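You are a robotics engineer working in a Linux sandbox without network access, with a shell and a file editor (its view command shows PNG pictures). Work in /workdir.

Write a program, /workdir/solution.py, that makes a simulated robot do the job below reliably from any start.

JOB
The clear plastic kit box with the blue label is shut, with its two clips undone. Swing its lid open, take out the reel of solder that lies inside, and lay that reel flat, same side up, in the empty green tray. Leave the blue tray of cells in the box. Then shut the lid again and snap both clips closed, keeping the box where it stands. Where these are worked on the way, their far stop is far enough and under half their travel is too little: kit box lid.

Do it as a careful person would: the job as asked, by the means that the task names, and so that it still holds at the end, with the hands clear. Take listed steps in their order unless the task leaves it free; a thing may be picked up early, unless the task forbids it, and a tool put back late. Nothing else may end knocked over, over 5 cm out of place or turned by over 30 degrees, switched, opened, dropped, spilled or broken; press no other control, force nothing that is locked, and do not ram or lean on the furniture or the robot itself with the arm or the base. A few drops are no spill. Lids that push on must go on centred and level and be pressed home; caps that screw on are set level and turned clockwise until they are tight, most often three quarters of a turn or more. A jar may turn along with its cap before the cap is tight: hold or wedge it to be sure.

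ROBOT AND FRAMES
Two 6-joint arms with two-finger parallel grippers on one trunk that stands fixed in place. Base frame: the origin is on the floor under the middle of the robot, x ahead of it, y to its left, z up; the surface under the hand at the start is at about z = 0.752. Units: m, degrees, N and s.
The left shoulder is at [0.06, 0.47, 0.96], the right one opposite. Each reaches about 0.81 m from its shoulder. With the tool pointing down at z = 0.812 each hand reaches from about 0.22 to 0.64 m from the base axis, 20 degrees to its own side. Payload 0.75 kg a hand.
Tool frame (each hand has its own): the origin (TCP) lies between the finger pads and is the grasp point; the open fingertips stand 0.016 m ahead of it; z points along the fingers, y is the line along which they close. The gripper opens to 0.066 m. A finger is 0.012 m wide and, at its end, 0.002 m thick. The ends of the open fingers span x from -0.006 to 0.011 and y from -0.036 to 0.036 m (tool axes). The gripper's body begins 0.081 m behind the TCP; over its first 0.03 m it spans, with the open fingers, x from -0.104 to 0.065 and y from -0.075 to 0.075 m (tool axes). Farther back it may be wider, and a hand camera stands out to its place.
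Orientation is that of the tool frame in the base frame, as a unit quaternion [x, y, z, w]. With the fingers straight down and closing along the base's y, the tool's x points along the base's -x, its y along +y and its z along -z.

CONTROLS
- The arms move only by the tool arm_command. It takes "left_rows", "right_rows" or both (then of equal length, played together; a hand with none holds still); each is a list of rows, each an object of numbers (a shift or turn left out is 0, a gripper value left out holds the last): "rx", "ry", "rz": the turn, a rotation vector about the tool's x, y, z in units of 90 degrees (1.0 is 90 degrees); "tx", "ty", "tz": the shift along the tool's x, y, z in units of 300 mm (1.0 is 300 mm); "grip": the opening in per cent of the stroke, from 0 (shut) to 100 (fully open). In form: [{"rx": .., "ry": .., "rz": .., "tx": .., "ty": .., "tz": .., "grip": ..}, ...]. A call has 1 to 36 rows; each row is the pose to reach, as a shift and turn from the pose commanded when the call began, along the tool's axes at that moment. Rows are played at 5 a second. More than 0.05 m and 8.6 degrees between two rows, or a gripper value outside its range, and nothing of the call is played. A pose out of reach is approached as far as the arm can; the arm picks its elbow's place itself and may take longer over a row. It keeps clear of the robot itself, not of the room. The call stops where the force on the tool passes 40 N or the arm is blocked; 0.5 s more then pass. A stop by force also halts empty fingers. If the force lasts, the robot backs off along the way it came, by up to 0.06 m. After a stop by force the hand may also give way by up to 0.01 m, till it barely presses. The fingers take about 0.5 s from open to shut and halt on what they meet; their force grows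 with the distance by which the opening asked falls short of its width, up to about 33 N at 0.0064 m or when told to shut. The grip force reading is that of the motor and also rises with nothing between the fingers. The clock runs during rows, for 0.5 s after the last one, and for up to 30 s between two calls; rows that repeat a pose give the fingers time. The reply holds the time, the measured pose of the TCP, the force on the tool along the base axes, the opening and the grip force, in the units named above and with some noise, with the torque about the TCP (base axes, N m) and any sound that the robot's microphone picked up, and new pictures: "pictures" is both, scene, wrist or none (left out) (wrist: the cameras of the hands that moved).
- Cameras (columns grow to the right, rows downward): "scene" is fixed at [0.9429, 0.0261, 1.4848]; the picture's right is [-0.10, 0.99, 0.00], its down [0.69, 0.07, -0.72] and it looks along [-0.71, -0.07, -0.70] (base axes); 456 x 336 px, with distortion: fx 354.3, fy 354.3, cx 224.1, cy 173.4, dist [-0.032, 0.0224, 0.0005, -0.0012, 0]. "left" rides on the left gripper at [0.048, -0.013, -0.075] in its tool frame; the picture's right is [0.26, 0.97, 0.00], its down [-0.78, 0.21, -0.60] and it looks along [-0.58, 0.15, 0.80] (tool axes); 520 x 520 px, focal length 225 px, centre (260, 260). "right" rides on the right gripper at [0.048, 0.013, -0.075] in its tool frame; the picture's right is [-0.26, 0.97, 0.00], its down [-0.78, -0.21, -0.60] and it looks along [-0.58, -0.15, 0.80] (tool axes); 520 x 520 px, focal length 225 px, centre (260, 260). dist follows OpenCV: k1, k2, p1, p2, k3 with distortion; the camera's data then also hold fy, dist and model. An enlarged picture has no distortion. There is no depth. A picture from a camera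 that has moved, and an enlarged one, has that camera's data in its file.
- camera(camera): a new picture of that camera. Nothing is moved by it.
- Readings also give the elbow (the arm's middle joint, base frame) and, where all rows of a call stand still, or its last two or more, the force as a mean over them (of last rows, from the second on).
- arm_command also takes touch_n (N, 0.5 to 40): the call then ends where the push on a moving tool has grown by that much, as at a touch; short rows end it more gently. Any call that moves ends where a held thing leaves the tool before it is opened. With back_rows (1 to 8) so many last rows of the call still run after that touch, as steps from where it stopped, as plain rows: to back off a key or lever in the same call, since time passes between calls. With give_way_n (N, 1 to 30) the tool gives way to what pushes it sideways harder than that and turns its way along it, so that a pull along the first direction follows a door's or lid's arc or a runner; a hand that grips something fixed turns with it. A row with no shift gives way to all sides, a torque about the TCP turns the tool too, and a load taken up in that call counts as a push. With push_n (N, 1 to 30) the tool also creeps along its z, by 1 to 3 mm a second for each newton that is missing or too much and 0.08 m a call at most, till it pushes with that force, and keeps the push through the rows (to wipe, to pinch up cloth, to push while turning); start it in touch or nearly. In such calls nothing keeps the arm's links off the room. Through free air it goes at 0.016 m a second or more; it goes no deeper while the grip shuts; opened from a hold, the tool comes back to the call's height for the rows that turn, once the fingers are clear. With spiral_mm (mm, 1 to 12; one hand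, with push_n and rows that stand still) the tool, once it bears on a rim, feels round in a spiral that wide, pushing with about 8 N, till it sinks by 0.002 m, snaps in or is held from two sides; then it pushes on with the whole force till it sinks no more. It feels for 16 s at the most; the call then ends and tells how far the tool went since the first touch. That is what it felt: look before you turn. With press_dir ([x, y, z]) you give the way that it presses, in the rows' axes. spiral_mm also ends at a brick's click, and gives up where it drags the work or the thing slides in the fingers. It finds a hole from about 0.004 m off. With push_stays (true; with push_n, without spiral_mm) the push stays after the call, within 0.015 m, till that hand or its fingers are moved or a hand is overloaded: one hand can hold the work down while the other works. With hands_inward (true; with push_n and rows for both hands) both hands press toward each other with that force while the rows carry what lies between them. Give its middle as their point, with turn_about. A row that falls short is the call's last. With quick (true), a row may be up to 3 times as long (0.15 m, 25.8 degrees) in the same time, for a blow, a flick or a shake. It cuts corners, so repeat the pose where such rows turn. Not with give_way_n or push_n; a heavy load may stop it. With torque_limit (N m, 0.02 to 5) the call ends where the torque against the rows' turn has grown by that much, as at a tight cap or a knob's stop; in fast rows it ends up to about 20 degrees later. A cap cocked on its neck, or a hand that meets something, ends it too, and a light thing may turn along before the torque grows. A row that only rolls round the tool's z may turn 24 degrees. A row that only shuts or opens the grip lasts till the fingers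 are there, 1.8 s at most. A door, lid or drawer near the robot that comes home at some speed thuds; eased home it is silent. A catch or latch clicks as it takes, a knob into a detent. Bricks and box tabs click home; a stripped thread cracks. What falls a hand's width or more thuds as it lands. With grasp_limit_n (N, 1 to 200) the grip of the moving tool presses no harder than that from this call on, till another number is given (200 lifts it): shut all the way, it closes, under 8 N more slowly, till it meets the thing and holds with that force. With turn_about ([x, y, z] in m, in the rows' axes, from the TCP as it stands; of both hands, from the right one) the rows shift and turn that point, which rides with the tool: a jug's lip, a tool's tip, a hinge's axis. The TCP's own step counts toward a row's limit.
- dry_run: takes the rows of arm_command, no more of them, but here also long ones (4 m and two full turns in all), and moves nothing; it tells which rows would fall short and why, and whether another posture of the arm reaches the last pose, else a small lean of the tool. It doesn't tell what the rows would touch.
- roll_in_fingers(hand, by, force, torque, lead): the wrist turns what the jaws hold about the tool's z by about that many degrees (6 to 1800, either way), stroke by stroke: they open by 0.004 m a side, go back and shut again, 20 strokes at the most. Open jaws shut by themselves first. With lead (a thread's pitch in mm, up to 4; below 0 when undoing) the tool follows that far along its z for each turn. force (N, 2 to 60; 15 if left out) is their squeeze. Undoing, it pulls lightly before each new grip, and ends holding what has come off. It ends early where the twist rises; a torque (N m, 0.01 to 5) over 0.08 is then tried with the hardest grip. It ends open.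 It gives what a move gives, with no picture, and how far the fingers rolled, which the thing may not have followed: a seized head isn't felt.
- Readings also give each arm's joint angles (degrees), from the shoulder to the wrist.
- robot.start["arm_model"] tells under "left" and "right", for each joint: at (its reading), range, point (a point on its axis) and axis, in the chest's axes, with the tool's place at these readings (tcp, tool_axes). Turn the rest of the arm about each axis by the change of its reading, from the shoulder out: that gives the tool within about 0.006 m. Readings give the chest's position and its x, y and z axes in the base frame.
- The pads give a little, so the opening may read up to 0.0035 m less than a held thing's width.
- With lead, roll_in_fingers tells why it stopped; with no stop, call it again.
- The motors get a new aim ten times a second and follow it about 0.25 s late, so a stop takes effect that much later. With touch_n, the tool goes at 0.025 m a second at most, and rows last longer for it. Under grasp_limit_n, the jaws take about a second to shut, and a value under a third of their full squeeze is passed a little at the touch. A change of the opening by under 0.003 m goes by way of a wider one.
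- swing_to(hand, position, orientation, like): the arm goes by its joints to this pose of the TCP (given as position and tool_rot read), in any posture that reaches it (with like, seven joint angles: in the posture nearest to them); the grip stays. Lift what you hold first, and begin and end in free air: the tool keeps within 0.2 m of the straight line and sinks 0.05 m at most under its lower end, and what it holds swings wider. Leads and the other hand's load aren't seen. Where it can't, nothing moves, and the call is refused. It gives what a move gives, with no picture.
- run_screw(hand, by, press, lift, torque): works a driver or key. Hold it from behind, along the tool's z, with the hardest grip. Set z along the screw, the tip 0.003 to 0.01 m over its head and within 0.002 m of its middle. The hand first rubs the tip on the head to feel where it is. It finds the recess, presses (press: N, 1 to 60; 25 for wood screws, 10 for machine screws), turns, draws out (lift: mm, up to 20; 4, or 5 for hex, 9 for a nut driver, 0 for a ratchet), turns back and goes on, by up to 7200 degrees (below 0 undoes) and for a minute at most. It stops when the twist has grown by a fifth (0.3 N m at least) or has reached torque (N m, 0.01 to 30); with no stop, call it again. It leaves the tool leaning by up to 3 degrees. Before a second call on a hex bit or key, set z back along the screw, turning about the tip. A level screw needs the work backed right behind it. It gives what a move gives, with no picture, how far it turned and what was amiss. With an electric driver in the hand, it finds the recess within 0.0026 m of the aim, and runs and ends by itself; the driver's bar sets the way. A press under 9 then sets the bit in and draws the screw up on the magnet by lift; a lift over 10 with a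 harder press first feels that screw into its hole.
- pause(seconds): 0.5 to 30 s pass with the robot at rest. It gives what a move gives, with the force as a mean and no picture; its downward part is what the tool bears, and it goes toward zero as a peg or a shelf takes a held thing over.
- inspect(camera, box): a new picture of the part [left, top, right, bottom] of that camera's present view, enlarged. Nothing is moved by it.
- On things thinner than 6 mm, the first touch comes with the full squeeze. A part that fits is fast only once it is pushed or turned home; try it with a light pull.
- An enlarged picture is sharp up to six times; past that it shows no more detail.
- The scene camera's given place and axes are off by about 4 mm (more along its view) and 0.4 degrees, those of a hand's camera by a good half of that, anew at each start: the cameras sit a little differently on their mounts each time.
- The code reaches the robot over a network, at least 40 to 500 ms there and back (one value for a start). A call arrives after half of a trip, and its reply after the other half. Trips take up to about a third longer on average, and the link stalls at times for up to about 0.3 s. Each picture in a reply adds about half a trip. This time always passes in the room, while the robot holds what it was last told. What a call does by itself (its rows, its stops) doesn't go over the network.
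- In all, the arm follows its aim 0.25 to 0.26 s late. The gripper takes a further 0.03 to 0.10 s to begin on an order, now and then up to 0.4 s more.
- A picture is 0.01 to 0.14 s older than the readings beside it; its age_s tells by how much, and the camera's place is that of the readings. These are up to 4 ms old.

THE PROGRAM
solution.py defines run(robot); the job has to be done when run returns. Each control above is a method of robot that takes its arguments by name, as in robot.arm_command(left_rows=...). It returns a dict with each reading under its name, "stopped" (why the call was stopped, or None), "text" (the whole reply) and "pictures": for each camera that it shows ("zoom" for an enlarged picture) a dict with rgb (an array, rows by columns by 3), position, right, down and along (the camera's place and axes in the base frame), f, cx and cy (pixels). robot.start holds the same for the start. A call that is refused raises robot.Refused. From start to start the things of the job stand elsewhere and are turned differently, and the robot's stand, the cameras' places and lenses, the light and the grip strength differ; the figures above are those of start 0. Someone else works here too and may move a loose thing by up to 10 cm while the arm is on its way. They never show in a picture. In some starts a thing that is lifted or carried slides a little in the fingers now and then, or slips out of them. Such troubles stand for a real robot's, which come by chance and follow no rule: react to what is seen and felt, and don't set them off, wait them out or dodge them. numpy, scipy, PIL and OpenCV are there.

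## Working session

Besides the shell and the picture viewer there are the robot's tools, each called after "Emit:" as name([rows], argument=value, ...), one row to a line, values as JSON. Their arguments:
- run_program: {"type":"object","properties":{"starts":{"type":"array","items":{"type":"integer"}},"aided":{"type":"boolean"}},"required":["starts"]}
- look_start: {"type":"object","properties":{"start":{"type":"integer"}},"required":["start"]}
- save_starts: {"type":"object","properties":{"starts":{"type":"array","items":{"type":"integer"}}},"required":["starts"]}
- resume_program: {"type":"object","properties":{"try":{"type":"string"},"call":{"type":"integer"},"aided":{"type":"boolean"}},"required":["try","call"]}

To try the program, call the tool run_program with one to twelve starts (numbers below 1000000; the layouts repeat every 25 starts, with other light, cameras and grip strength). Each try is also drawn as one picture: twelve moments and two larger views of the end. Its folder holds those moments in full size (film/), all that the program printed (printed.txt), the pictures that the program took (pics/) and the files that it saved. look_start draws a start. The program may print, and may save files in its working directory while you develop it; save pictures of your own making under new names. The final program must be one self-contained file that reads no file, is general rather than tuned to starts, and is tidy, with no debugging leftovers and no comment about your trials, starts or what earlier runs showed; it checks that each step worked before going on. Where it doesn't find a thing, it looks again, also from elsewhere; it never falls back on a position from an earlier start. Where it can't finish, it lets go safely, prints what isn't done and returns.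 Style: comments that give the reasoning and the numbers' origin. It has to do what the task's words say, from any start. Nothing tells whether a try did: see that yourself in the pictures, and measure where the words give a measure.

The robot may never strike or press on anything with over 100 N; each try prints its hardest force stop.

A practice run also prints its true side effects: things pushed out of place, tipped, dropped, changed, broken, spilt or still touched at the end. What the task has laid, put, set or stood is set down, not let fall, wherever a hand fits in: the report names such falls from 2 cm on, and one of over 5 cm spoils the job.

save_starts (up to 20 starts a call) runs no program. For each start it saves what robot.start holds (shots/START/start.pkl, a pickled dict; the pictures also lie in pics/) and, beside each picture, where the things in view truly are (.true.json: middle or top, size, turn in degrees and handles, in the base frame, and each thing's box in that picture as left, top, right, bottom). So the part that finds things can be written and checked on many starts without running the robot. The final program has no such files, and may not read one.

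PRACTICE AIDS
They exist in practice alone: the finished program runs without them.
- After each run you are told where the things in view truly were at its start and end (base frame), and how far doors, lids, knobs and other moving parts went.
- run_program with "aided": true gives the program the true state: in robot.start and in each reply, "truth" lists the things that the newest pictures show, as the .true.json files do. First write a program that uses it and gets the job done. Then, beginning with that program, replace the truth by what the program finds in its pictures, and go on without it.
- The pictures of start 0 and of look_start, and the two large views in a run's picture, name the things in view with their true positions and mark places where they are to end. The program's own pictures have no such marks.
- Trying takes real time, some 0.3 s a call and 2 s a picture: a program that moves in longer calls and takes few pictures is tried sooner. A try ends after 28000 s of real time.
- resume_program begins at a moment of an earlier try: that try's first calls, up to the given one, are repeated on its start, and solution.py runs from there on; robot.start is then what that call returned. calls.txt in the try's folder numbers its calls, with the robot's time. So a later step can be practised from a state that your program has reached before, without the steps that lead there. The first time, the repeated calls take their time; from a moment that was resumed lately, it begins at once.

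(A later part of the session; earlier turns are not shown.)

```bash
cd /workdir && ls && wc -l src/*.py && cat src/50_job.py
```

```text
dev
mk.sh
pics
runs
shots
solution.py
src
start0
   53 src/10_geom.py
  143 src/20_cam.py
  211 src/30_hand.py
  272 src/40_box.py
  436 src/50_job.py
 1115 total


# ---------------------------------------------------------------- the job

# The point of the pads that holds the reel's upper flange; the tips then reach 14 mm below it.
PINCH = np.array([0.0045, 0.0, 0.0])
# The box's rim stands 35 mm over the reel's foot. Carrying just over it keeps any fall short.
CARRY = 0.046
# The fingers taper by 23 degrees. At this lean their back overhangs a little: the tip folds a
# clip down on its way past, and the back then presses on its lip, however deep the tip has gone.
SNAP_LEAN = 30


class Job:
    def __init__(self, robot):
        self.robot = robot
        self.scene = Scene(robot)
        self.left, self.right = Hand(robot, "left"), Hand(robot, "right")
        self.box = self.tray = self.at_lid = None
        self.source = self.goal = None      # the carrying hand's poses at the two ends of the reel's way

    # -- poses at the box

    def finger_at(self, hand, point, lean, gap=FULL_GAP):
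        """The pose that has the lower fingertip at a point of the box's frame.

        Each hand leans in from its own side, one finger over the other, so that the lower one
        lies flat like a spatula and the camera sees the label between the two.
        """
        axes = turn("xz", -hand.side * lean, self.box.yaw) @ FINGERS_DOWN
        return self.box.at(point) - axes @ (FINGERTIP + [0, hand.side * gap / 2, 0]), axes

    def on_arc(self, hand, angle, out=0.0):
        """The pose that bears the lid at this angle, or lies so far out from there."""
        # The right finger goes under a clip, which reaches from 165 to 177 mm from the hinge: deeper
        # in, it would catch on the lid's skirt. The left bears the lid's top between the clips.
        x, radius = (0.0, 0.152 + out) if hand is self.left else (-CLIP_X, 0.168 + out)
        y, z = radius * np.cos(np.radians(angle)), radius * np.sin(np.radians(angle))
        # Low down, a lean of over 65 degrees would bring the gripper's rail onto the desk.
        return self.finger_at(hand, HINGE + [x, -y, z], np.interp(z, [-0.01, 0.01, 0.04, 0.07], [65, 69, 78, 85]))

    def sweep(self, hand, first, last, step=0.015, out=0.0):
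        angles = np.linspace(first, last, 2 + int(abs(last - first) / 10))
        hand.move(*[self.on_arc(hand, angle, out) for angle in angles[1:]], step=step)

    def park(self, hand):
        hand.move(self.finger_at(hand, [0, hand.side * 0.23, 0.15], 45), grip=FULL_GAP)

    # -- looking

    def search(self, finder, hands):
        """Look with the scene camera; failing that, with free hands from several places."""
        found = finder(self.scene)
        for x, heading in ((0.28, 25), (0.40, 25), (0.48, 0), (0.33, 60)):
            for hand in hands:
                if found:
                    return found
                hand.move((np.array([x, hand.side * 0.2, 1.02]), aim(-hand.side * heading, 10)), grip=FULL_GAP)
                # The move may also have cleared the scene camera's view.
                found = finder(self.scene) or finder(hand)
        return found

    def locate(self, kind, hands):
        thing = self.search(lambda eye: find(kind, eye), hands)
        if not thing:
            raise Trouble(f"no camera finds the {kind.__name__.lower()}")
        return thing

    def has_moved(self, thing):
        """A hand can't tell a shift of a thing from its own error, but the fixed camera can, to 2 mm."""
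        now = register(self.scene, thing, loose=True)
        return now is not None and np.linalg.norm(now.place - thing.place) > 0.008

    def sight(self, hand, point, lean, gap=FULL_GAP, loose=False, again=False):
        """Go to a pose near the work and lay the label on its picture there, as register does."""
        # Should the label not show from the first place, it may from 2 cm higher and farther back.
        for offset in ([0, 0, 0], [-0.01, hand.side * 0.01, 0.02]):
            hand.move(self.finger_at(hand, np.add(point, offset), lean, gap), grip=gap)
            box = register(hand, self.box, loose, again)
            if box:
                self.box = box
                return True
        return False

    # -- the lid

    def reach_clip(self):
        """Bring the right finger before a clip and the left behind the lid. False if the box isn't as found."""
        left, right = self.left, self.right
        views = {left: [0, 0.15, 0.08], right: [-CLIP_X, -0.125, 0.05]}
        for hand, point in views.items():
            hand.move(self.finger_at(hand, np.add(point, [0, hand.side * 0.04, 0.1]), 45),
                      self.finger_at(hand, point, 65), grip=FULL_GAP)
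            hand.calibrate()
        if not all(self.sight(hand, point, 65) for hand, point in views.items()) or self.has_moved(self.box):
            return False
        # The hinge's friction holds the lid between about 77 and 96 degrees; past that it falls open.
        left.move(self.on_arc(left, 135), self.on_arc(left, 116))
        # The clip's end is at y = -95 mm and its hook at z = -10 mm.
        before = [-CLIP_X, -0.110, -0.019]
        if not self.sight(right, before, 65, again=True):
            return False
        right.settle(*self.finger_at(right, before, 65), step=0.01)
        self.at_lid = [(hand, hand.sightings[-1]) for hand in (left, right)]
        return True

    def lift_lid(self):
        """Lift the lid past its balance with the right finger, so that it comes to lie on the left one."""
        right = self.right
        right.move(self.on_arc(right, -4), self.on_arc(right, 4), step=0.006)
        self.sweep(right, 4, 102)
        # The finger leaves outward: drawn straight back, it would wedge on the skirt and take the lid along.
        right.move(self.on_arc(right, 106, out=0.004), self.on_arc(right, 108, out=0.014), step=0.003)
        right.move(self.on_arc(right, 100, out=0.03), self.on_arc(right, 70, out=0.04))

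    def tip_lid(self):
        """Push a lid that was left standing over onto the left finger, by the edge of its skirt."""
        left, right = self.left, self.right
        self.recall_hands()
        left.move(self.on_arc(left, 135), self.on_arc(left, 116))
        right.move(self.on_arc(right, 55), self.on_arc(right, 62, out=-0.012))
        self.sweep(right, 62, 101, step=0.008, out=-0.012)
        self.sweep(right, 101, 62, out=-0.012)

    def lower_lid(self):
        """Let the lid down backward on the left finger, and see whether it lies open."""
        left = self.left
        self.park(self.right)
        self.sweep(left, 116, 178)
        self.sweep(left, 178, 189, step=0.005)
        left.move(self.on_arc(left, 187, out=0.04), step=0.008)
        left.move(self.finger_at(left, [0, 0.30, 0.07], 55))
        self.park(left)
        return self.lies_open()

    def open_lid(self):
        left, right = self.left, self.right
        for _ in range(4):
            self.box = self.locate(Box, (left, right))
            if not self.reach_clip():
                for hand in (right, left):
                    hand.move((hand.place + [0, hand.side * 0.03, 0.06], hand.axes))
                    self.park(hand)
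                    # What a hand has learnt from a box that was moved is wrong.
                    hand.learn([])
                continue
            self.lift_lid()
            if self.lower_lid():
                return
            # A lid that slipped off the finger has either fallen shut again or stands upright.
            if not find(Box, self.scene):
                self.tip_lid()
                if self.lower_lid():
                    return
        raise Trouble("the lid isn't seen to lie open")

    def recall_hands(self):
        for hand, sighting in self.at_lid:
            hand.go_by(sighting)

    def lies_open(self):
        """Look for the label's back. Only the fixed camera can tell a shift of the box from its own error."""
        opened = OpenBox(self.box.place, self.box.yaw)
        box = self.search(lambda eye: register(eye, opened, loose=eye is self.scene), [self.left])
        if box:
            self.box = Box(box.place, box.yaw)
        return box is not None

    def shut_lid(self):
        left, right = self.left, self.right
        if not self.lies_open():
            raise Trouble("the open lid isn't seen")
        self.recall_hands()
        # At 189 degrees the finger is midway between the lid and the desk; should it miss, it goes lower.
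        for low in (189, 192, 194):
            left.move(self.finger_at(left, [0, 0.30, 0.07], 55), self.on_arc(left, low - 2, out=0.04))
            left.move(self.on_arc(left, low), step=0.008)
            # The lid is 3 degrees thick and falls from 77; the rest is room, or the fingers would wrench the box.
            right.move(self.on_arc(right, 62))
            self.sweep(left, low, 73)
            left.move(self.on_arc(left, 110, out=0.02))
            # Without the lid on it, the right finger would come down inside the box.
            opened = register(self.scene, OpenBox(self.box.place, self.box.yaw), loose=True)
            if opened:
                self.box = Box(opened.place, opened.yaw)
                continue
            self.sweep(right, 62, 6)
            right.move(self.on_arc(right, -4), step=0.002)
            right.move(self.finger_at(right, [-CLIP_X, -0.11, -0.019], 65), step=0.01)
            # The label fits only where the lid lies shut.
            if self.sight(right, [-CLIP_X, -0.125, 0.05], 65, loose=True, again=True):
                return
            self.park(right)
            self.park(left)
            shut = register(self.scene, self.box, loose=True)
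            if shut:
                self.box = shut
                return
        raise Trouble("the lid isn't seen to lie shut")

    # -- the reel

    def carrier(self):
        """The hand nearest to the tray, and the lean that takes it there with the elbow still bent by 45 degrees."""
        distance, hand = min(((np.linalg.norm((self.tray.place - h.shoulder)[:2]), h)
                              for h in (self.left, self.right)), key=lambda pair: pair[0])
        spare = (distance - (UPPER_ARM + FOREARM) * np.cos(np.radians(45 / 2))) / WRIST
        # Past 40 degrees the hand's camera would come down on the box's rim.
        return hand, float(np.clip(np.degrees(np.arcsin(np.clip(spare, 0, 1))), 22, 40))

    def finger_room(self, top, axes):
        """How far the open fingers keep from the walls of the box and the tray; 1 cm is plenty."""
        fingers = top + 0.04 * np.outer([-1, 1], axes[:, 1])
        room = 0.01
        for thing, sides in ((self.box, BOX_SIDES), (self.tray, Tray.SIDES)):
            past = (np.abs(thing.local(fingers)[:, :2]) - np.array(sides) / 2).max(1)
            inside = (np.abs(thing.local(top)[:2]) < np.array(sides) / 2).all()
            room = min(room, (-past if inside else past).min() - 0.003)
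        return room

    def grip_pose(self, hand, top, lean, other_end=None):
        """The pose for a reel at this place; None if it is out of reach.

        The heading is chosen for the arm's ease, also on the way to the other end of the carry, and for
        the fingers' room. A degree of ease is worth a millimetre of room, and 30 degrees of turning.
        """
        def merit(heading):
            axes = aim(heading, lean)
            place = top - axes @ PINCH
            poses, turning = [(place, axes), (place - 0.11 * axes[:, 2], axes)], 0
            if other_end:
                swing = spin_between(axes, other_end[1])
                poses += [(place + (other_end[0] - place) * share + CARRY * UP, axes @ spin(swing * share))
                          for share in (0, 0.2, 0.4, 0.6, 0.8)]
                turning = np.degrees(np.linalg.norm(swing))
            ease = min(hand.ease(*pose) for pose in poses)
            return (min(ease, 15) + 0.1 * min(ease, 30) + 1000 * self.finger_room(top, axes) - turning / 30
                    if ease > 0 else -np.inf)

        heading = max(-hand.side * np.arange(-60, 121, 5), key=merit)
        axes = aim(heading, lean)
        return (top - axes @ PINCH, axes) if np.isfinite(merit(heading)) else None

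    def set_down_pose(self, hand, lean, other_end=None):
        # Should the reach need it, a reel let down on its edge from up to 12 degrees settles flat.
        for more in (0, 4, 8, 12):
            pose = self.grip_pose(hand, np.r_[self.tray.place[:2], REEL_TOP], lean + more, other_end)
            if pose:
                return pose
        return None

    def survey(self, hand, lean, near):
        """Choose the pose that will set the reel down, and correct the empty hand by the tray in that posture."""
        self.goal = self.set_down_pose(hand, lean)
        if not self.goal:
            raise Trouble("the tray stands out of reach")
        source = self.grip_pose(hand, np.r_[near[:2], REEL_TOP], lean, self.goal)
        place, axes = self.goal = self.set_down_pose(hand, lean, source) or self.goal
        # The camera looks 36 degrees farther ahead than the fingers point: stand short, to see the near wall.
        for back, short in ((0.09, 0.035), (0.13, 0.06)):
            hand.move((place - back * axes[:, 2] - short * ahead_of(axes), axes), grip=FULL_GAP)
            if register(hand, self.tray, loose=False):
                if not self.has_moved(self.tray):
                    return True
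                hand.learn(hand.sightings[:-1])
                break
        return False

    def look_for_reel(self, hand, lean, near):
        pose = self.grip_pose(hand, np.r_[near[:2], REEL_TOP], lean, self.goal)
        if pose:
            hand.move((pose[0] - 0.13 * pose[1][:, 2], pose[1]), grip=FULL_GAP)
        reel = find_reel(hand, near, 0.07, self.box)
        if not reel:
            self.park(hand)
            reel = self.search(lambda eye: find_reel(eye, near, 0.2, self.box), (hand, self.other(hand)))
        if not reel:
            raise Trouble("no camera finds the reel lying flat")
        return reel

    def pick(self, hand, reel, lean):
        """Close in on the reel by looks from ever nearer, grip it and lift it. False if it isn't held."""
        for back in (0.10, 0.04, 0.04, 0.04):
            pose = self.grip_pose(hand, reel.top, lean, self.goal)
            if not pose:
                raise Trouble("the reel lies out of reach")
            axes = pose[1]
            hand.move((pose[0] - back * axes[:, 2], axes), grip=FULL_GAP)
            was, reel = reel, find_reel(hand, reel.top, 0.04, self.box)
            if not reel:
                return False
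            if back < 0.1 and np.linalg.norm(reel.top - was.top) < 0.008:
                break
        place = reel.top - axes @ PINCH
        hand.settle(place, axes, step=0.008)
        hand.set_gap(0.0)
        self.source = (place, axes)
        if hand.holds_reel():
            hand.move((place + CARRY * UP, axes), step=0.01)
        return hand.holds_reel()

    def lay(self, hand, lean):
        """Carry the reel to the tray and set it down there. False if it was lost or had to be put back."""
        confirmed = False
        for _ in range(4):
            place, axes = self.goal
            # From 25 mm short of the tray's middle, two of its sides show past the reel to the hand as well.
            hand.move((place + CARRY * UP - 0.025 * ahead_of(axes), axes), step=0.02)
            tray = (register(self.scene, self.tray, loose=True)
                    or register(hand, self.tray, loose=True, again=True, sides=2))
            if not hand.holds_reel():
                return False
            off = tray.place - self.tray.place if tray else np.zeros(3)
            if (tray or confirmed) and np.linalg.norm(off) < 0.012:
                self.tray = tray or self.tray
                # The tray's rim is 12 mm lower than the box's.
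                hand.settle(place + off + (CARRY - 0.01) * UP, axes, step=0.01)
                return self.release(hand, place + off, axes)
            # Go back, out of the fixed camera's way, and see where the tray stands now.
            hand.move((self.source[0] + CARRY * UP, self.source[1]), step=0.02)
            was, self.tray = self.tray, self.locate(Tray, [self.other(hand)])
            confirmed = np.linalg.norm(self.tray.place - was.place) < 0.008
            self.goal = self.set_down_pose(hand, lean, self.source)
            if not (self.goal and hand.holds_reel()):
                break
        self.put_back(hand)
        return False

    def put_back(self, hand):
        place, axes = self.source
        hand.move((np.r_[hand.place[:2], place[2] + CARRY], hand.axes), (place + CARRY * UP, axes), step=0.02)
        self.release(hand, place, axes)

    def release(self, hand, place, axes):
        # Aiming 3 mm too deep makes sure that the reel rests before the fingers open, by 5 mm a side.
        hand.move((place - 0.003 * UP, axes), step=0.005)
        held = hand.holds_reel()
        hand.set_gap(0.061)
        hand.move((place + 0.04 * UP, axes), step=0.01)
        return held

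    def lies_in_tray(self, hand):
        hand.move((self.tray.place - 0.11 * hand.axes[:, 2], hand.axes), grip=FULL_GAP)
        reel = find_reel(hand, self.tray.place, 0.05, self.box)
        self.tray = register(hand, self.tray, loose=True) or self.locate(Tray, [hand])
        # On the rim, the reel would lie 20 mm too high or some 20 degrees aslant.
        return (reel is not None and reel.tilt < 10 and abs(reel.top[2] - REEL_TOP) < 0.008
                and np.all(np.abs(self.tray.local(reel.top)[:2]) < np.array(Tray.SIDES) / 2 - REEL_RADIUS + 0.003))

    def other(self, hand):
        return self.right if hand is self.left else self.left

    def move_reel(self):
        near = self.box.place
        for _ in range(6):
            self.tray = self.locate(Tray, (self.left, self.right))
            hand, lean = self.carrier()
            done = False
            if self.survey(hand, lean, near):
                reel = self.look_for_reel(hand, lean, near)
                done = self.pick(hand, reel, lean) and self.lay(hand, lean) and self.lies_in_tray(hand)
                near = hand.place
            hand.move((hand.place + 0.03 * UP, hand.axes), grip=FULL_GAP)
            self.park(hand)
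            if done:
                return
        raise Trouble("the reel isn't seen to lie flat in the tray")

    # -- the clips

    def snap(self, x):
        """Fold a clip down and press it home while the left hand holds the lid and the box."""
        left, right = self.left, self.right
        # Beside the label, in line with the push. The arm gives about 1 mm a newton upward and half
        # of that forward; the aim allows for both, or the fingertip would drag the box along.
        left.settle(*self.finger_at(left, [1.35 * x, 0, 0.016], 45, 0))
        left.move(self.finger_at(left, [1.35 * x - 0.003, 0.006, -0.013], 45, 0), step=0.006, pressing=True)
        if self.sight(right, [-0.012, -0.095, 0.045], SNAP_LEAN, 0, loose=True, again=True):
            right.settle(*self.finger_at(right, [x, -0.092, 0.008], SNAP_LEAN, 0), step=0.015)
            # The shut clip's lip lies at y = -88 mm; the rest of the way is for the arm's give.
            for y in (-0.092, -0.089, -0.086, -0.083, -0.080):
                reply = right.move(self.finger_at(right, [x, y, -0.021], SNAP_LEAN, 0), step=0.004, pressing=True)
                if "click" in str(reply.get("heard")):
                    break
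            right.move(*[self.finger_at(right, [x, -0.107, z], SNAP_LEAN, 0) for z in (-0.02, 0.02)], step=0.012)
        left.move(self.finger_at(left, [1.35 * x, 0, 0.025], 45, 0), step=0.012)

    def undone_clips(self):
        """Look straight down along the box's front."""
        for x, y in ((-0.01, -0.078), (-0.025, -0.07)):
            if self.sight(self.right, [x, y, 0.075], 0, loose=True, again=True):
                undone = self.box.undone_clips(self.right)
                if undone is not None:
                    return undone
        raise Trouble("the clips can't be seen")

    def snap_clips(self):
        undone = [-CLIP_X, CLIP_X]
        for _ in range(4):
            if not self.sight(self.left, [0, 0.08, 0.06], 45, 0, loose=True, again=True):
                raise Trouble("the left hand doesn't see the label")
            for x in undone:
                self.snap(x)
            self.park(self.left)
            undone = self.undone_clips()
            self.park(self.right)
            if len(undone) == 0:
                return
        raise Trouble("a clip isn't seen to stay shut")

    # -- giving up

    def let_go(self, hand):
        """Put the reel back if it is held, draw the fingers out along their own line, and park."""
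        if hand.holds_reel() and self.source:
            self.put_back(hand)
        if self.box:
            hand.move((hand.place - 0.05 * hand.axes[:, 2], hand.axes), step=0.01)
            self.park(hand)


def run(robot):
    job = Job(robot)
    steps = [("open the lid", job.open_lid), ("lay the reel in the tray", job.move_reel),
             ("shut the lid", job.shut_lid), ("snap the clips", job.snap_clips)]
    try:
        while steps:
            steps[0][1]()
            steps.pop(0)
    except (Trouble, robot.Refused) as why:
        print(f"Stopped: {why}. Not done: {', '.join(name for name, _ in steps)}.")
        for hand in (job.right, job.left):
            try:
                job.let_go(hand)
            except (Trouble, robot.Refused) as why:
                print(f"The {hand.name} hand stays where it is: {why}.")
```

```bash
cd /workdir && cat src/10_geom.py src/20_cam.py src/30_hand.py
```

```text
import copy

import cv2
import numpy as np
from scipy.ndimage import gaussian_filter, map_coordinates
from scipy.optimize import least_squares
from scipy.spatial.transform import Rotation

UP = np.array([0.0, 0.0, 1.0])
DESK = 0.752
FINGERS_DOWN = np.diag([-1.0, 1.0, -1.0])


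class Trouble(Exception):
    """A step can't be finished; the text says what was seen."""


# ---------------------------------------------------------------- geometry

def turn(axes, *degrees):
    return Rotation.from_euler(axes, degrees if len(axes) > 1 else degrees[0], degrees=True).as_matrix()


def spin(vector):
    return Rotation.from_rotvec(vector).as_matrix()


def spin_between(a, b):
    """Rotation vector, in a's axes, that takes orientation a to b."""
    return Rotation.from_matrix(a.T @ b).as_rotvec()


def nearest_rotation(m):
    u, _, v = np.linalg.svd(m)
    return u @ v


def aim(heading, lean):
    """Tool axes with the fingers leaning from straight down toward a heading, closing level."""
    return turn("ZY", heading, -lean) @ FINGERS_DOWN


def tipped(normal):
    """The least turn that takes straight up to this direction."""
    axis = np.cross(UP, normal)
    sine = max(np.linalg.norm(axis), 1e-12)
    return spin(axis * np.arctan2(sine, normal[2]) / sine)


def ahead_of(axes):
    """The level direction toward which a tool leans."""
    return np.r_[axes[:2, 2], 0] / np.linalg.norm(axes[:2, 2])


# ---------------------------------------------------------------- pictures

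class View:
    """A picture with the best known place and axes of its camera."""

    def __init__(self, picture, place=None, axes=None):
        self.rgb = np.asarray(picture["rgb"], np.float32)
        self.size = np.array(self.rgb.shape[1::-1])
        self.f = picture["f"]
        # Array indices count from the middle of the first pixel.
        self.centre = np.array([picture["cx"], picture["cy"]]) - 0.5
        self.radial = picture.get("dist", (0.0, 0.0))[:2]
        if place is None:
            place = np.array(picture["position"], float)
            axes = nearest_rotation(np.column_stack([picture[k] for k in ("right", "down", "along")]))
        self.place, self.axes = place, axes

    def stretch(self, xy):
        r2 = np.minimum((xy ** 2).sum(-1, keepdims=True), 2.0)
        return 1 + self.radial[0] * r2 + self.radial[1] * r2 ** 2

    def pixels(self, points):
        seen = (np.asarray(points) - self.place) @ self.axes
        xy = seen[..., :2] / np.maximum(seen[..., 2:], 1e-3)
        return self.centre + self.f * xy * self.stretch(xy)

    def on_level(self, pixels, z):
        """Where the rays through these pixels meet the level plane at height z."""
        xy = (np.asarray(pixels, float) - self.centre) / self.f
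        xy = xy / self.stretch(xy / self.stretch(xy))
        rays = np.concatenate([xy, np.ones_like(xy[..., :1])], -1) @ self.axes.T
        return self.place + rays * (z - self.place[2]) / np.minimum(rays[..., 2:], -1e-3)

    def holds(self, pixels, margin=2):
        return np.all((pixels >= margin) & (pixels <= self.size - 1 - margin), -1)

    def brightness(self):
        """Logarithmic, so that an edge is as strong in dim light as in bright."""
        return gaussian_filter(np.log(self.rgb.max(2) + 12), 0.6)


def sample(channel, pixels):
    return map_coordinates(channel, [pixels[..., 1], pixels[..., 0]], order=1, mode="nearest")


def find_edges(channel, pixels, normals, reach):
    """The steepest rise along each normal within reach: its pixel and its rise per pixel."""
    steps = np.arange(-reach - 0.5, reach + 0.51, 0.5)
    values = sample(channel, pixels[:, None] + steps[None, :, None] * normals[:, None])
    rise = values[:, 2:] - values[:, :-2]
    best = np.clip(rise.argmax(1), 1, rise.shape[1] - 2)
    before, peak, after = (rise[np.arange(len(best)), best + k] for k in (-1, 0, 1))
    between = np.clip((before - after) / np.minimum(before - 2 * peak + after, -1e-6), -2, 2)
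    return pixels + (steps[best + 1] + 0.25 * between)[:, None] * normals, peak


def fit_edges(project, start, spread, stages, steady=None):
    """Fit a model's outline to the edges in a picture.

    project(x) gives the outline's pixels for the unknowns x, and the pixels of points a little
    farther along it; the picture's channel rises to the right of that direction. spread is how
    far each unknown is expected to lie from steady (by default, from start). Each stage is
    (reach in pixels, finder), where finder(pixels, normals, reach) gives edges and weights.
    Returns x and, for each point of the outline, whether an edge was found right on it.
    """
    x = np.array(start, float)
    steady = x.copy() if steady is None else steady
    for reach, finder in stages:
        pixels, ahead = project(x)
        along = ahead - pixels
        along /= np.maximum(np.linalg.norm(along, axis=1, keepdims=True), 1e-9)
        normals = np.column_stack([-along[:, 1], along[:, 0]])
        edges, weights = finder(pixels, normals, reach)
        scatter = max(0.3, reach / 5)

        def misses(x):
            return ((project(x)[0] - edges) * normals).sum(1)

        def costs(x):
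            # Cauchy's loss: a stray edge pulls hardly at all. The prior stays quadratic.
            miss = misses(x) / scatter
            return np.r_[weights * np.sign(miss) * np.sqrt(np.log1p(miss ** 2)), (x - steady) / spread]

        x = least_squares(costs, x, x_scale=spread, max_nfev=15).x
    return x, (weights > 0.3) & (np.abs(misses(x)) < 1.0)


def outline(corners, count, closed=True, inset=0.1):
    """Points along a polygon's sides, clear of its corners, and points 1 mm farther on."""
    corners = np.asarray(corners, float)
    ends = np.roll(corners, -1, 0)
    points, ahead = [], []
    for a, b in list(zip(corners, ends))[:None if closed else -1]:
        points.append(a + (b - a) * np.linspace(inset, 1 - inset, count)[:, None])
        ahead.append(points[-1] + 0.001 * (b - a) / np.linalg.norm(b - a))
    return np.stack([np.vstack(points), np.vstack(ahead)])


class Eye:
    """A camera on a carrier whose pose is read with an error; shift and twist are what is known of it."""

    def __init__(self, robot, name, doubt):
        self.robot, self.name = robot, name
        self.doubt = np.repeat(doubt, 3)    # how far place (m) and axes (rad) may be off
        self.shift = np.zeros(3)            # the true place less the one that is read
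        self.twist = np.eye(3)              # the true axes in those that are read

    @property
    def place(self):
        return self.read_place + self.shift

    @property
    def axes(self):
        return self.read_axes @ self.twist

    def view_of(self, picture):
        return View(picture, self.place + self.axes @ self.mount[0], self.axes @ self.mount[1])

    def look(self, at=None, room=0.12):
        """A new picture; with points at, enlarged to the part round them.

        room is the share of the whole picture that is added for the errors of the pose.
        """
        if at is None:
            return self.view_of(self.robot.camera(camera=self.name)["pictures"][self.name])
        whole = self.view_of(self.robot.start["pictures"][self.name])
        pixels = np.clip(whole.pixels(at), 0, whole.size)
        middle = (pixels.min(0) + pixels.max(0)) / 2
        # Past six times there is no more detail.
        share = np.clip((np.ptp(pixels, axis=0) / whole.size).max() + room, 1 / 6, 0.98)
        corner = np.clip(middle - share * whole.size / 2, 0, (1 - share) * whole.size)
        box = [int(v) for v in np.r_[corner, corner + share * whole.size]]
        return self.view_of(self.robot.inspect(camera=self.name, box=box)["pictures"]["zoom"])


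class Scene(Eye):
    def __init__(self, robot):
        # The task gives this camera's errors as 4 mm, more along its view. Its 0.4 degrees are left
        # as they are: they shift all that it sees alike, and the hands correct themselves to that.
        super().__init__(robot, "scene", (0.015, 0.001))
        view = View(robot.start["pictures"]["scene"])
        self.read_place, self.read_axes, self.mount = view.place, view.axes, (np.zeros(3), np.eye(3))

# ---------------------------------------------------------------- a hand

# Shoulder to elbow, elbow to wrist and wrist to TCP, as in robot.start["arm_model"].
UPPER_ARM, FOREARM, WRIST = 0.3059, 0.300, 0.200
STRAIGHT_WRIST = np.array([[0.0, 0.0, 1.0], [0.0, 1.0, 0.0], [-1.0, 0.0, 0.0]])

# Friction makes each joint rest this far behind its command when it last moved up or down
# (waist, shoulder, elbow and the three of the wrist). At the shoulder that is some 2 cm of height.
LAG_RISING = np.radians([0.15, 0.72, 0.42, 0.25, 0.27, 0.27])
LAG_FALLING = np.radians([-0.20, -1.30, -0.60, -0.25, -0.27, -0.27])

# How far each joint's zero may be off (the task's 2 to 6 degrees lie mostly in the wrist), and
# how far the shoulder may stand from where the scene camera has it.
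JOINT_DOUBT = np.r_[np.radians([1.2, 0.6, 0.8, 3.5, 3.0, 3.5]), 0.015, 0.015, 0.008]

# A finger's outline as the hand's camera sees it, in tool axes with y from the finger's pad:
# the outer edge on the camera's side, the end, and the inner edge on the far side.
FINGER_EDGES = np.array([[[14.47, 13.48, -12.0], [9.45, 3.50, 12.0]],
                         [[6.50, 0.03, 15.03], [2.00, 0.03, 15.08]],
                         [[-1.68, 0.22, 12.0], [-20.49, 5.37, -40.0]]]) / 1000
# The middle of a fingertip's end, in the same axes.
FINGERTIP = np.array([0.004, 0.0, 0.015])
FULL_GAP = 0.066


class Hand(Eye):
    """One arm. Poses that go in and out are true ones, as far as its camera has told them."""

    def __init__(self, robot, name):
        # The task gives the readings' errors as some millimetres and 2 to 6 degrees. The scene
        # camera's own error, about a centimetre at the desk, adds to the shift.
        super().__init__(robot, name, (0.015, 0.06))
        self.side = 1.0 if name == "left" else -1.0
        self.shoulder = (np.array(robot.start["chest position"], float)
                         + robot.start["arm_model"][name]["point"][1])
        self.lag, self.zeros = np.zeros(6), np.zeros(6)
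        self.sightings = []                 # joints as read, with the true place and axes
        self.read(robot.start)
        stated = View(robot.start["pictures"][name])
        self.stated_mount = ((stated.place - self.read_place) @ self.read_axes, self.read_axes.T @ stated.axes)
        self.mount = self.stated_mount

    def read(self, reply):
        self.reply = reply
        self.joints = self.joints_for(np.array(reply[self.name + "_position"], float),
                                      Rotation.from_quat(reply[self.name + "_tool_rot"]).as_matrix())
        self.read_place, self.read_axes = self.pose_for(self.joints + self.zeros)
        self.gap = reply[self.name + "_finger_gap"]

    # -- kinematics

    def pose_for(self, joints):
        upper = Rotation.from_euler("ZY", joints[:2]).as_matrix()
        fore = Rotation.from_euler("ZY", [joints[0], joints[1] + joints[2]]).as_matrix()
        axes = fore @ Rotation.from_euler("XYX", joints[3:]).as_matrix() @ STRAIGHT_WRIST
        return self.shoulder + UPPER_ARM * upper[:, 0] + FOREARM * fore[:, 0] + WRIST * axes[:, 2], axes

    def joints_for(self, place, axes):
        wrist = place - WRIST * axes[:, 2] - self.shoulder
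        span = np.linalg.norm(wrist)
        elbow = np.arccos(np.clip((span ** 2 - UPPER_ARM ** 2 - FOREARM ** 2) / (2 * UPPER_ARM * FOREARM), -1, 1))
        waist = np.arctan2(wrist[1], wrist[0])
        lift = -np.arcsin(wrist[2] / span) - np.arctan2(FOREARM * np.sin(elbow), UPPER_ARM + FOREARM * np.cos(elbow))
        fore = Rotation.from_euler("ZY", [waist, lift + elbow]).as_matrix()
        return np.r_[waist, lift, elbow, Rotation.from_matrix(fore.T @ axes @ STRAIGHT_WRIST.T).as_euler("XYX")]

    def learn(self, sightings):
        """Find the joints' zeros that explain these sightings, and go by the last one.

        A hand's error changes by centimetres from one posture to another; its joints' errors don't.
        """
        self.sightings = sightings

        def costs(x):
            # A sighting is good to about 2.5 mm and 0.3 degrees.
            misses = [x / JOINT_DOUBT]
            for joints, place, axes in sightings:
                model = self.pose_for(joints + x[:6])
                misses += [(model[0] + x[6:] - place) / 0.0025, spin_between(model[1], axes) / 0.005]
            return np.concatenate(misses)

        self.zeros = least_squares(costs, np.zeros(9), x_scale=JOINT_DOUBT).x[:6]
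        self.go_by(sightings[-1] if sightings else (self.joints, *self.pose_for(self.joints)))

    def go_by(self, sighting):
        """Set shift and twist so that the arm's model is exact at this sighting."""
        joints, place, axes = sighting
        model = self.pose_for(joints + self.zeros)
        self.shift, self.twist = place - model[0], model[1].T @ axes
        self.read(self.reply)

    def ease(self, place, axes):
        """Degrees to spare before the elbow is nearly stretched or the wrist so straight that it locks."""
        joints = np.degrees(self.joints_for(place - self.shift, axes @ self.twist.T) - self.zeros)
        return min(joints[2] - 25, 150 - joints[2], joints[4] - 12, 120 - joints[4])

    # -- motion

    def move(self, *poses, step=0.03, grip=None, pressing=False):
        """Go through poses (place, axes) in straight lines, step metres a row.

        pressing says that the last pose lies inside something, so that the arm is meant to end short of it.
        """
        held = self.holds_reel()
        # With the arm far out, the joints' friction alone can read as 40 N; such a stop is no obstacle.
        for _ in range(4):
            self.play(poses, step, grip, pressing)
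            if not self.reply["stopped"] or pressing or (held and not self.holds_reel()):
                return self.reply
            poses = poses[int(np.argmin([np.linalg.norm(place - self.place) for place, _ in poses])):]
            step = min(step, 0.01)
        raise Trouble(f"the {self.name} arm is blocked")

    def play(self, poses, step, grip, pressing):
        """Send the rows of a move. Each joint's command leads by its lag, so that the tool keeps to the line."""
        start = self.joints
        origin, frame = self.pose_for(start + self.lag)
        track = [start]
        place, axes = self.read_place, self.read_axes
        for goal, goal_axes in poses:
            goal, goal_axes = goal - self.shift, goal_axes @ self.twist.T
            swing = spin_between(axes, goal_axes)
            # 4 rad for each metre keeps the turn of a row within the same share of its limit.
            count = int(max(1, np.ceil(np.linalg.norm(goal - place) / step), np.ceil(np.linalg.norm(swing) / min(0.11, 6 * step))))
            for share in np.arange(1, count + 1) / count:
                track.append(self.joints_for(place + (goal - place) * share, axes @ spin(swing * share)) - self.zeros)
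            place, axes = goal, goal_axes
        track = np.array(track)
        lags, rest = [], start
        lag = np.clip(self.lag, LAG_FALLING, LAG_RISING)
        for joints in track[1:]:
            moving = np.abs(joints - rest) > np.radians(0.04)
            lag = np.where(moving, np.where(joints > rest, LAG_RISING, LAG_FALLING), lag)
            rest = np.where(moving, joints, rest)
            lags.append(lag)
        # The first row only takes up the slack; else the joints would set off one after another.
        commands = track + np.array(lags[:1] + lags)
        # A call takes 36 rows, each counted from the pose commanded when the call began.
        for part in np.array_split(commands, int(np.ceil(len(commands) / 36))):
            rows = []
            for command in part:
                place, axes = self.pose_for(command)
                values = np.r_[(place - origin) @ frame / 0.3, spin_between(frame, axes) / (np.pi / 2)]
                rows.append(dict(zip(("tx", "ty", "tz", "rx", "ry", "rz"), map(float, values))))
                if grip is not None:
                    rows[-1]["grip"] = float(100 * grip / FULL_GAP)
            self.read(self.robot.arm_command(**{self.name + "_rows": rows}))
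            origin, frame = place, axes
            if self.reply["stopped"]:
                # A stop makes the measured pose the commanded one.
                self.lag = np.zeros(6)
                return
        self.lag = commands[-1] - self.joints
        if not pressing:
            moved = np.abs(self.joints - start) > np.radians(0.5)
            self.lag = np.where(moved, lag, np.clip(self.lag, LAG_FALLING, LAG_RISING))

    def settle(self, place, axes, step=0.03):
        """Go to a pose, and correct what is left over unless that is too little to move the joints."""
        self.move((place, axes), step=step)
        for _ in range(2):
            if np.linalg.norm(self.place - place) > 0.002:
                self.move((place, axes), step=0.01)

    def set_gap(self, gap):
        for _ in range(3):
            self.read(self.robot.arm_command(**{self.name + "_rows": [{"grip": float(100 * gap / FULL_GAP)}]}))
            if not self.reply["stopped"]:
                return
            self.lag = np.zeros(6)

    def holds_reel(self):
        # The reel is 52 mm wide, and the pads give by up to 3.5 mm.
        return 0.04 < self.gap < 0.056

    # -- the hand's camera

    def look(self, at=None, room=0.12):
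        # The pause lets the arm come to rest and gives the readings that go with the picture.
        self.read(self.robot.pause(seconds=0.5))
        return super().look(at, room)

    def finger_outline(self, gap):
        sides = []
        for sign in (-1, 1):
            for edge, count in zip((FINGER_EDGES + [0, gap / 2, 0]) * [1, sign, 1], (12, 4, 14)):
                sides.append(outline(edge[::sign], count, closed=False, inset=0))
        return np.concatenate(sides, 1)

    def calibrate(self):
        """Find how the camera sits on the hand from the open fingers, dark against any ground."""
        views = [View(reply["pictures"][self.name]) for reply in (self.robot.start, self.robot.camera(camera=self.name))]
        channels = [view.brightness() for view in views]
        points = self.finger_outline(FULL_GAP)
        view = views[0]

        def project(x):
            view.place, view.axes = self.stated_mount[0] + x[:3], spin(x[3:]) @ self.stated_mount[1]
            return np.tile(view.pixels(points), (1, len(views), 1))

        def finder(pixels, normals, reach):
            found = [find_edges(*part, reach) for part in
                     zip(channels, np.split(pixels, len(views)), np.split(normals, len(views)))]
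            edges, rise = (np.concatenate(part) for part in zip(*found))
            return edges, np.clip(rise / 0.3, 0, 1)

        # The task gives the mount's errors as some 2.5 mm and 0.25 degrees.
        x, _ = fit_edges(project, np.zeros(6), np.array([0.003] * 3 + [0.004] * 3),
                         [(reach, finder) for reach in (18, 14, 9, 5, 3, 3)])
        self.mount = (self.stated_mount[0] + x[:3], spin(x[3:]) @ self.stated_mount[1])
```

```bash
cd /workdir && cat src/40_box.py
```

```text
# ---------------------------------------------------------------- the box and the tray

def rectangle(length, width):
    return np.array([[-1, -1, 0], [1, -1, 0], [1, 1, 0], [-1, 1, 0]]) * [length / 2, width / 2, 0]


def patches(mask):
    """The convex outlines of a mask's largest patches."""
    found, _ = cv2.findContours(mask.astype(np.uint8), cv2.RETR_EXTERNAL, cv2.CHAIN_APPROX_NONE)
    return [cv2.convexHull(p)[:, 0] for p in sorted(found, key=cv2.contourArea, reverse=True)[:8]
            if cv2.contourArea(p) > 40]


def whiteness(view):
    return gaussian_filter(np.log(view.rgb.min(2) + 12), 1.0)


def colours(view):
    return np.moveaxis(cv2.GaussianBlur(view.rgb, (0, 0), 0.8), 2, 0)


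class Thing:
    """Something level and rectangular that is known by its colour."""

    def __init__(self, place, yaw):
        self.place, self.yaw = np.array([place[0], place[1], self.HEIGHT]), yaw

    def at(self, points):
        return self.place + np.asarray(points, float) @ turn("z", self.yaw).T

    def local(self, points):
        return (points - self.place) @ turn("z", self.yaw)

    def moved(self, x):
        other = copy.copy(self)
        other.place, other.yaw = self.place + [x[0], x[1], 0], self.yaw + np.degrees(x[2])
        return other


# The box's own frame: the origin is the middle of the label on the shut lid, x runs along the
# hinge and y from the clips to the hinge. Sizes are measured in enlarged pictures.
HINGE = np.array([0.0, 0.0825, -0.0075])
BOX_SIDES = (0.188, 0.166)
CLIP_X = 0.047


class Box(Thing):
    """The lid is clear, so its blue label is what the cameras go by."""

    HEIGHT, SIDES = DESK + 0.0405, (0.094, 0.0508)

    def edges(self, camera):
        return self.at(outline(rectangle(*self.SIDES), 24))

    def tint(self, view):
        """The pixels of the thing's colour, a channel that rises out of it, and where its rim may lie."""
        red, green, blue = colours(view)
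        # The label's blueness is 0.4 from above and half that at a glance; the lid's stays under 0.05.
        blueness = (blue - red) / (blue + red + 40)
        mask = (blueness > np.clip(0.45 * np.percentile(blueness, 99), 0.1, 0.2)) & (blue > green)
        # Beside a true edge of the label lies the whitish lid, not a dark finger.
        ink = np.percentile(red[mask], 30) if mask.any() else 0
        return mask, red - blue, red > 1.5 * ink + 10

    def undone_clips(self, eye):
        """The x of each clip that stands out over the desk; None if they aren't both in the picture."""
        # An undone clip is 20 mm wide and reaches to y = -95 mm, a shut one to -88 mm.
        clips = np.array([-CLIP_X, CLIP_X])
        spots = self.at([[[[x + along, -0.092, -0.002] for along in row] for x in clips]
                         for row in ((-0.005, -0.002, 0.002, 0.005), (-0.024, -0.02, 0.02, 0.024))])
        view = eye.look(at=spots.reshape(-1, 3))
        pixels = view.pixels(spots)
        if not view.holds(pixels).all():
            return None
        # The plastic is over twice as white as the desk or its mat; a third more is no chance.
        on, beside = sample(whiteness(view), pixels)
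        return clips[np.median(on - beside, axis=1) > 0.3]


class OpenBox(Box):
    """With the lid laid back, to its stop at some 182 degrees, the label shows its pale back."""

    SIDES = (0.096, 0.0525)

    def edges(self, camera):
        points = outline(rectangle(*self.SIDES)[::-1], 24)
        return self.at((points - HINGE) @ turn("x", -182).T + HINGE)

    def tint(self, view):
        red, _, blue = colours(view)
        blueness = (blue - red) / (blue + red + 40)
        milky = np.minimum(red, blue) > 0.6 * np.percentile(np.minimum(red, blue), 90)
        # The back is bluer than the lid round it by 0.06. The lid's thin rim may be as blue, and is wiped out.
        mask = milky & (blueness > np.median(blueness[milky]) + 0.03)
        return cv2.morphologyEx(mask.astype(np.uint8), cv2.MORPH_OPEN, np.ones((5, 5))), -300 * blueness, milky


class Tray(Thing):
    """The green tray; its own frame begins in the middle of its rim."""

    HEIGHT, SIDES = DESK + 0.0225, (0.1305, 0.0905)

    def edges(self, camera):
        # Where a wall's outside faces the camera, the green ends at its foot, else at its rim.
        rim = self.at(outline(rectangle(*self.SIDES), 24, inset=0.13))
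        facing = ((camera - rim[0]) * np.cross(rim[1] - rim[0], UP)).sum(1) > 0
        return rim - facing[:, None] * (self.HEIGHT - DESK) * UP

    def tint(self, view):
        red, green, blue = colours(view)
        greenness = (green - np.maximum(red, blue)) / (green + 20)
        return greenness > 0.1, -100 * greenness, greenness < 0.1


def centre_of(patch):
    moments = cv2.moments(patch)
    return np.array([moments["m10"], moments["m01"]]) / moments["m00"]


def edge_stages(view, patch, channel, beside):
    """Edge finders for a coloured patch: first on its filled outline, which hides any print, then finely."""
    filled = np.ones(channel.shape, np.float32)
    cv2.fillConvexPoly(filled, patch, 0.0)

    def finder(image, least):
        def find(pixels, normals, reach):
            edges, rise = find_edges(image, pixels, normals, reach)
            outside = sample(beside.astype(np.float32), edges + 3 * normals) > 0.5
            return edges, 1.0 * ((rise > least) & outside & view.holds(edges, 3))
        return find

    coarse, fine = finder(gaussian_filter(filled, 1.0), 0.1), finder(channel, 1.5)
    size = np.sqrt(cv2.contourArea(patch))
    return [(max(3, size * share), coarse) for share in (0.4, 0.25, 0.12, 0.05)] + [(3, fine), (2.5, fine)]


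def register(eye, thing, loose, again=False, sides=3):
    """Lay a thing's outline on an enlarged picture of it, and correct a hand's pose by it.

    A loose thing is itself shifted and turned to fit; else all of the difference is the eye's.
    again says that the hand was already corrected near this place, which leaves a quarter of its doubt.
    So many sides of the thing must show. Returns the thing where it was seen, or None.
    """
    unsure = isinstance(eye, Hand) and not again
    # Twice a hand's doubt, seen from 15 cm, is a sixth of its picture to either side.
    view = eye.look(at=thing.edges(eye.place)[0], room=0.33 if unsure else 0.12)
    camera = view.place

    def project(x):
        axes = eye.read_axes @ spin(x[6:])
        view.place, view.axes = eye.read_place + x[3:6] + axes @ eye.mount[0], axes @ eye.mount[1]
        return view.pixels(thing.moved(x).edges(camera))

    known = np.r_[0, 0, 0, eye.shift, spin_between(np.eye(3), eye.twist)]
    spread = np.r_[[0.05, 0.05, 0.3] if loose else [1e-5] * 3, eye.doubt / (4 if again else 1)]
    # Three sides place a thing of known size, but it takes all four to tell a camera's slant as well.
    sides = 4 if unsure else sides
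    pixels = project(known)[0]
    expected = cv2.convexHull(np.clip(pixels, 0, view.size - 1).astype(np.float32))
    mask, channel, beside = thing.tint(view)
    for patch in patches(mask)[:2]:
        if not 0.3 < cv2.contourArea(patch) / (cv2.contourArea(expected) + 1) < 3:
            continue
        # Begin with the likeliest change that lays the outline's middle on the patch's.
        middle = pixels.mean(0) + centre_of(patch) - centre_of(expected)
        start = least_squares(lambda x: np.r_[project(x)[0].mean(0) - middle, (x - known) / spread],
                              known, x_scale=spread).x
        x, hits = fit_edges(project, start, spread, edge_stages(view, patch, channel, beside), known)
        shares = np.sort(hits.reshape(4, -1).mean(1))[-sides:]
        # A fit that needs over 3.5 times the eye's doubt belongs to something else, or the thing has moved.
        if shares[0] >= 0.25 and shares.mean() >= 0.5 and np.all(np.abs(x - known)[3:] < 3.5 * spread[3:]):
            if isinstance(eye, Hand):
                eye.shift, eye.twist = x[3:6], spin(x[6:])
                if not loose:
                    eye.learn(eye.sightings + [(eye.joints, eye.place, eye.axes)])
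            else:
                # So small a thing tells little of a far camera's pose: keep only its place in the picture.
                project(x)
                seen = thing.moved(x).edges(camera)[0].mean(0)
                pixel = view.pixels(seen)
                project(known)
                x[:2] += (view.on_level(pixel, seen[2]) - seen)[:2]
            return thing.moved(x)
    return None


def find(kind, eye):
    """Look all over an eye's picture for a patch of the right colour and size, then look closely."""
    view = eye.look()
    for patch in patches(kind((0, 0), 0).tint(view)[0]):
        middle, sides, yaw = cv2.minAreaRect(view.on_level(patch, kind.HEIGHT)[:, :2].astype(np.float32))
        sizes = np.sort(sides)[::-1] / kind.SIDES
        # Up to a third may be hidden, and the tray's walls add to its outline.
        if np.all((sizes > 0.65) & (sizes < 1.7)) and np.hypot(*middle) < 1.0:
            yaw = (yaw + (0 if sides[0] > sides[1] else 90) + 90) % 180 - 90
            thing = register(eye, kind(middle, yaw), loose=True)
            if thing:
                return thing
    return None


# ---------------------------------------------------------------- the reel

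REEL_RADIUS = 0.026
# The reel is 26 mm high, and both the box and the tray have floors of 1 to 2 mm.
REEL_TOP = DESK + 0.0275


class Reel:
    """The middle of the reel's upper flange, a white disc, and the way it faces."""

    def __init__(self, top, normal=UP):
        self.top, self.normal = top, normal

    @property
    def tilt(self):
        return np.degrees(np.arccos(min(1.0, self.normal[2])))

    def rim(self):
        angles = -np.linspace(0, 2 * np.pi, 72, endpoint=False) - np.array([[0.0], [0.02]])
        circle = REEL_RADIUS * np.stack([np.cos(angles), np.sin(angles), 0 * angles], -1)
        return self.top + circle @ tipped(self.normal).T


def white_discs(view, near, reach):
    """Middles of bright level discs of the reel's size round a place, the clearest first."""
    steps = np.arange(-reach - 0.03, reach + 0.03, 0.001)
    grid = near + np.stack(np.meshgrid(steps, steps, [0.0]), -1)[:, :, 0]
    pixels = view.pixels(grid)
    slopes = np.array(np.gradient(gaussian_filter(sample(whiteness(view), pixels), 1.3)))
    # Only the direction of a slope counts, once it stands out of the grain (2 % a millimetre).
    slopes *= view.holds(pixels) / np.maximum(np.hypot(*slopes), 0.02)
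    offsets = np.mgrid[-30:31, -30:31]
    distance = np.hypot(*offsets) + 1e-9
    ring = np.abs(distance - 1000 * REEL_RADIUS) < 2
    score = sum(cv2.filter2D(slope, -1, -offset / distance * ring / ring.sum(), borderType=cv2.BORDER_CONSTANT)
                for slope, offset in zip(slopes, offsets))
    peaks = (score == cv2.dilate(score, np.ones((21, 21)))) & (score > 0.35)
    return grid[peaks][np.argsort(-score[peaks])[:4]]


def fit_reel(view, guess):
    """The reel near a guess; the flange's ellipse gives its distance and its slant. None if it isn't there."""
    channel = whiteness(view)

    def reel_for(x):
        return Reel(guess.top + x[:3], spin([x[3], x[4], 0]) @ guess.normal)

    def finder(pixels, normals, reach):
        edges, rise = find_edges(channel, pixels, normals, reach)
        return edges, 1.0 * ((rise > 0.015) & view.holds(edges, 3))

    size = np.ptp(view.pixels(guess.rim()[0]), axis=0).mean()
    x, hits = fit_edges(lambda x: view.pixels(reel_for(x).rim()), np.zeros(5), np.array([0.01] * 3 + [0.15] * 2),
                        [(max(3, size * share), finder) for share in (0.12, 0.08, 0.05, 0.03, 0.02, 0.015)])
    return reel_for(x) if hits.mean() > 0.5 else None


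def find_reel(eye, near, reach, box):
    """The reel, lying within reach of a place."""
    near = np.array([near[0], near[1], REEL_TOP])
    view = eye.look(at=near + rectangle(2 * reach + 0.06, 2 * reach + 0.06))
    for top in white_discs(view, near, reach):
        # What shows through the open lid lay there before.
        x, y, _ = box.local(top)
        reel = None if abs(x) < BOX_SIDES[0] / 2 and 0 < y - HINGE[1] < BOX_SIDES[1] else fit_reel(view, Reel(top))
        # A disc of another size seems to lie at another height.
        if reel and abs(reel.top[2] - REEL_TOP) < 0.015:
            return reel
    return None
```

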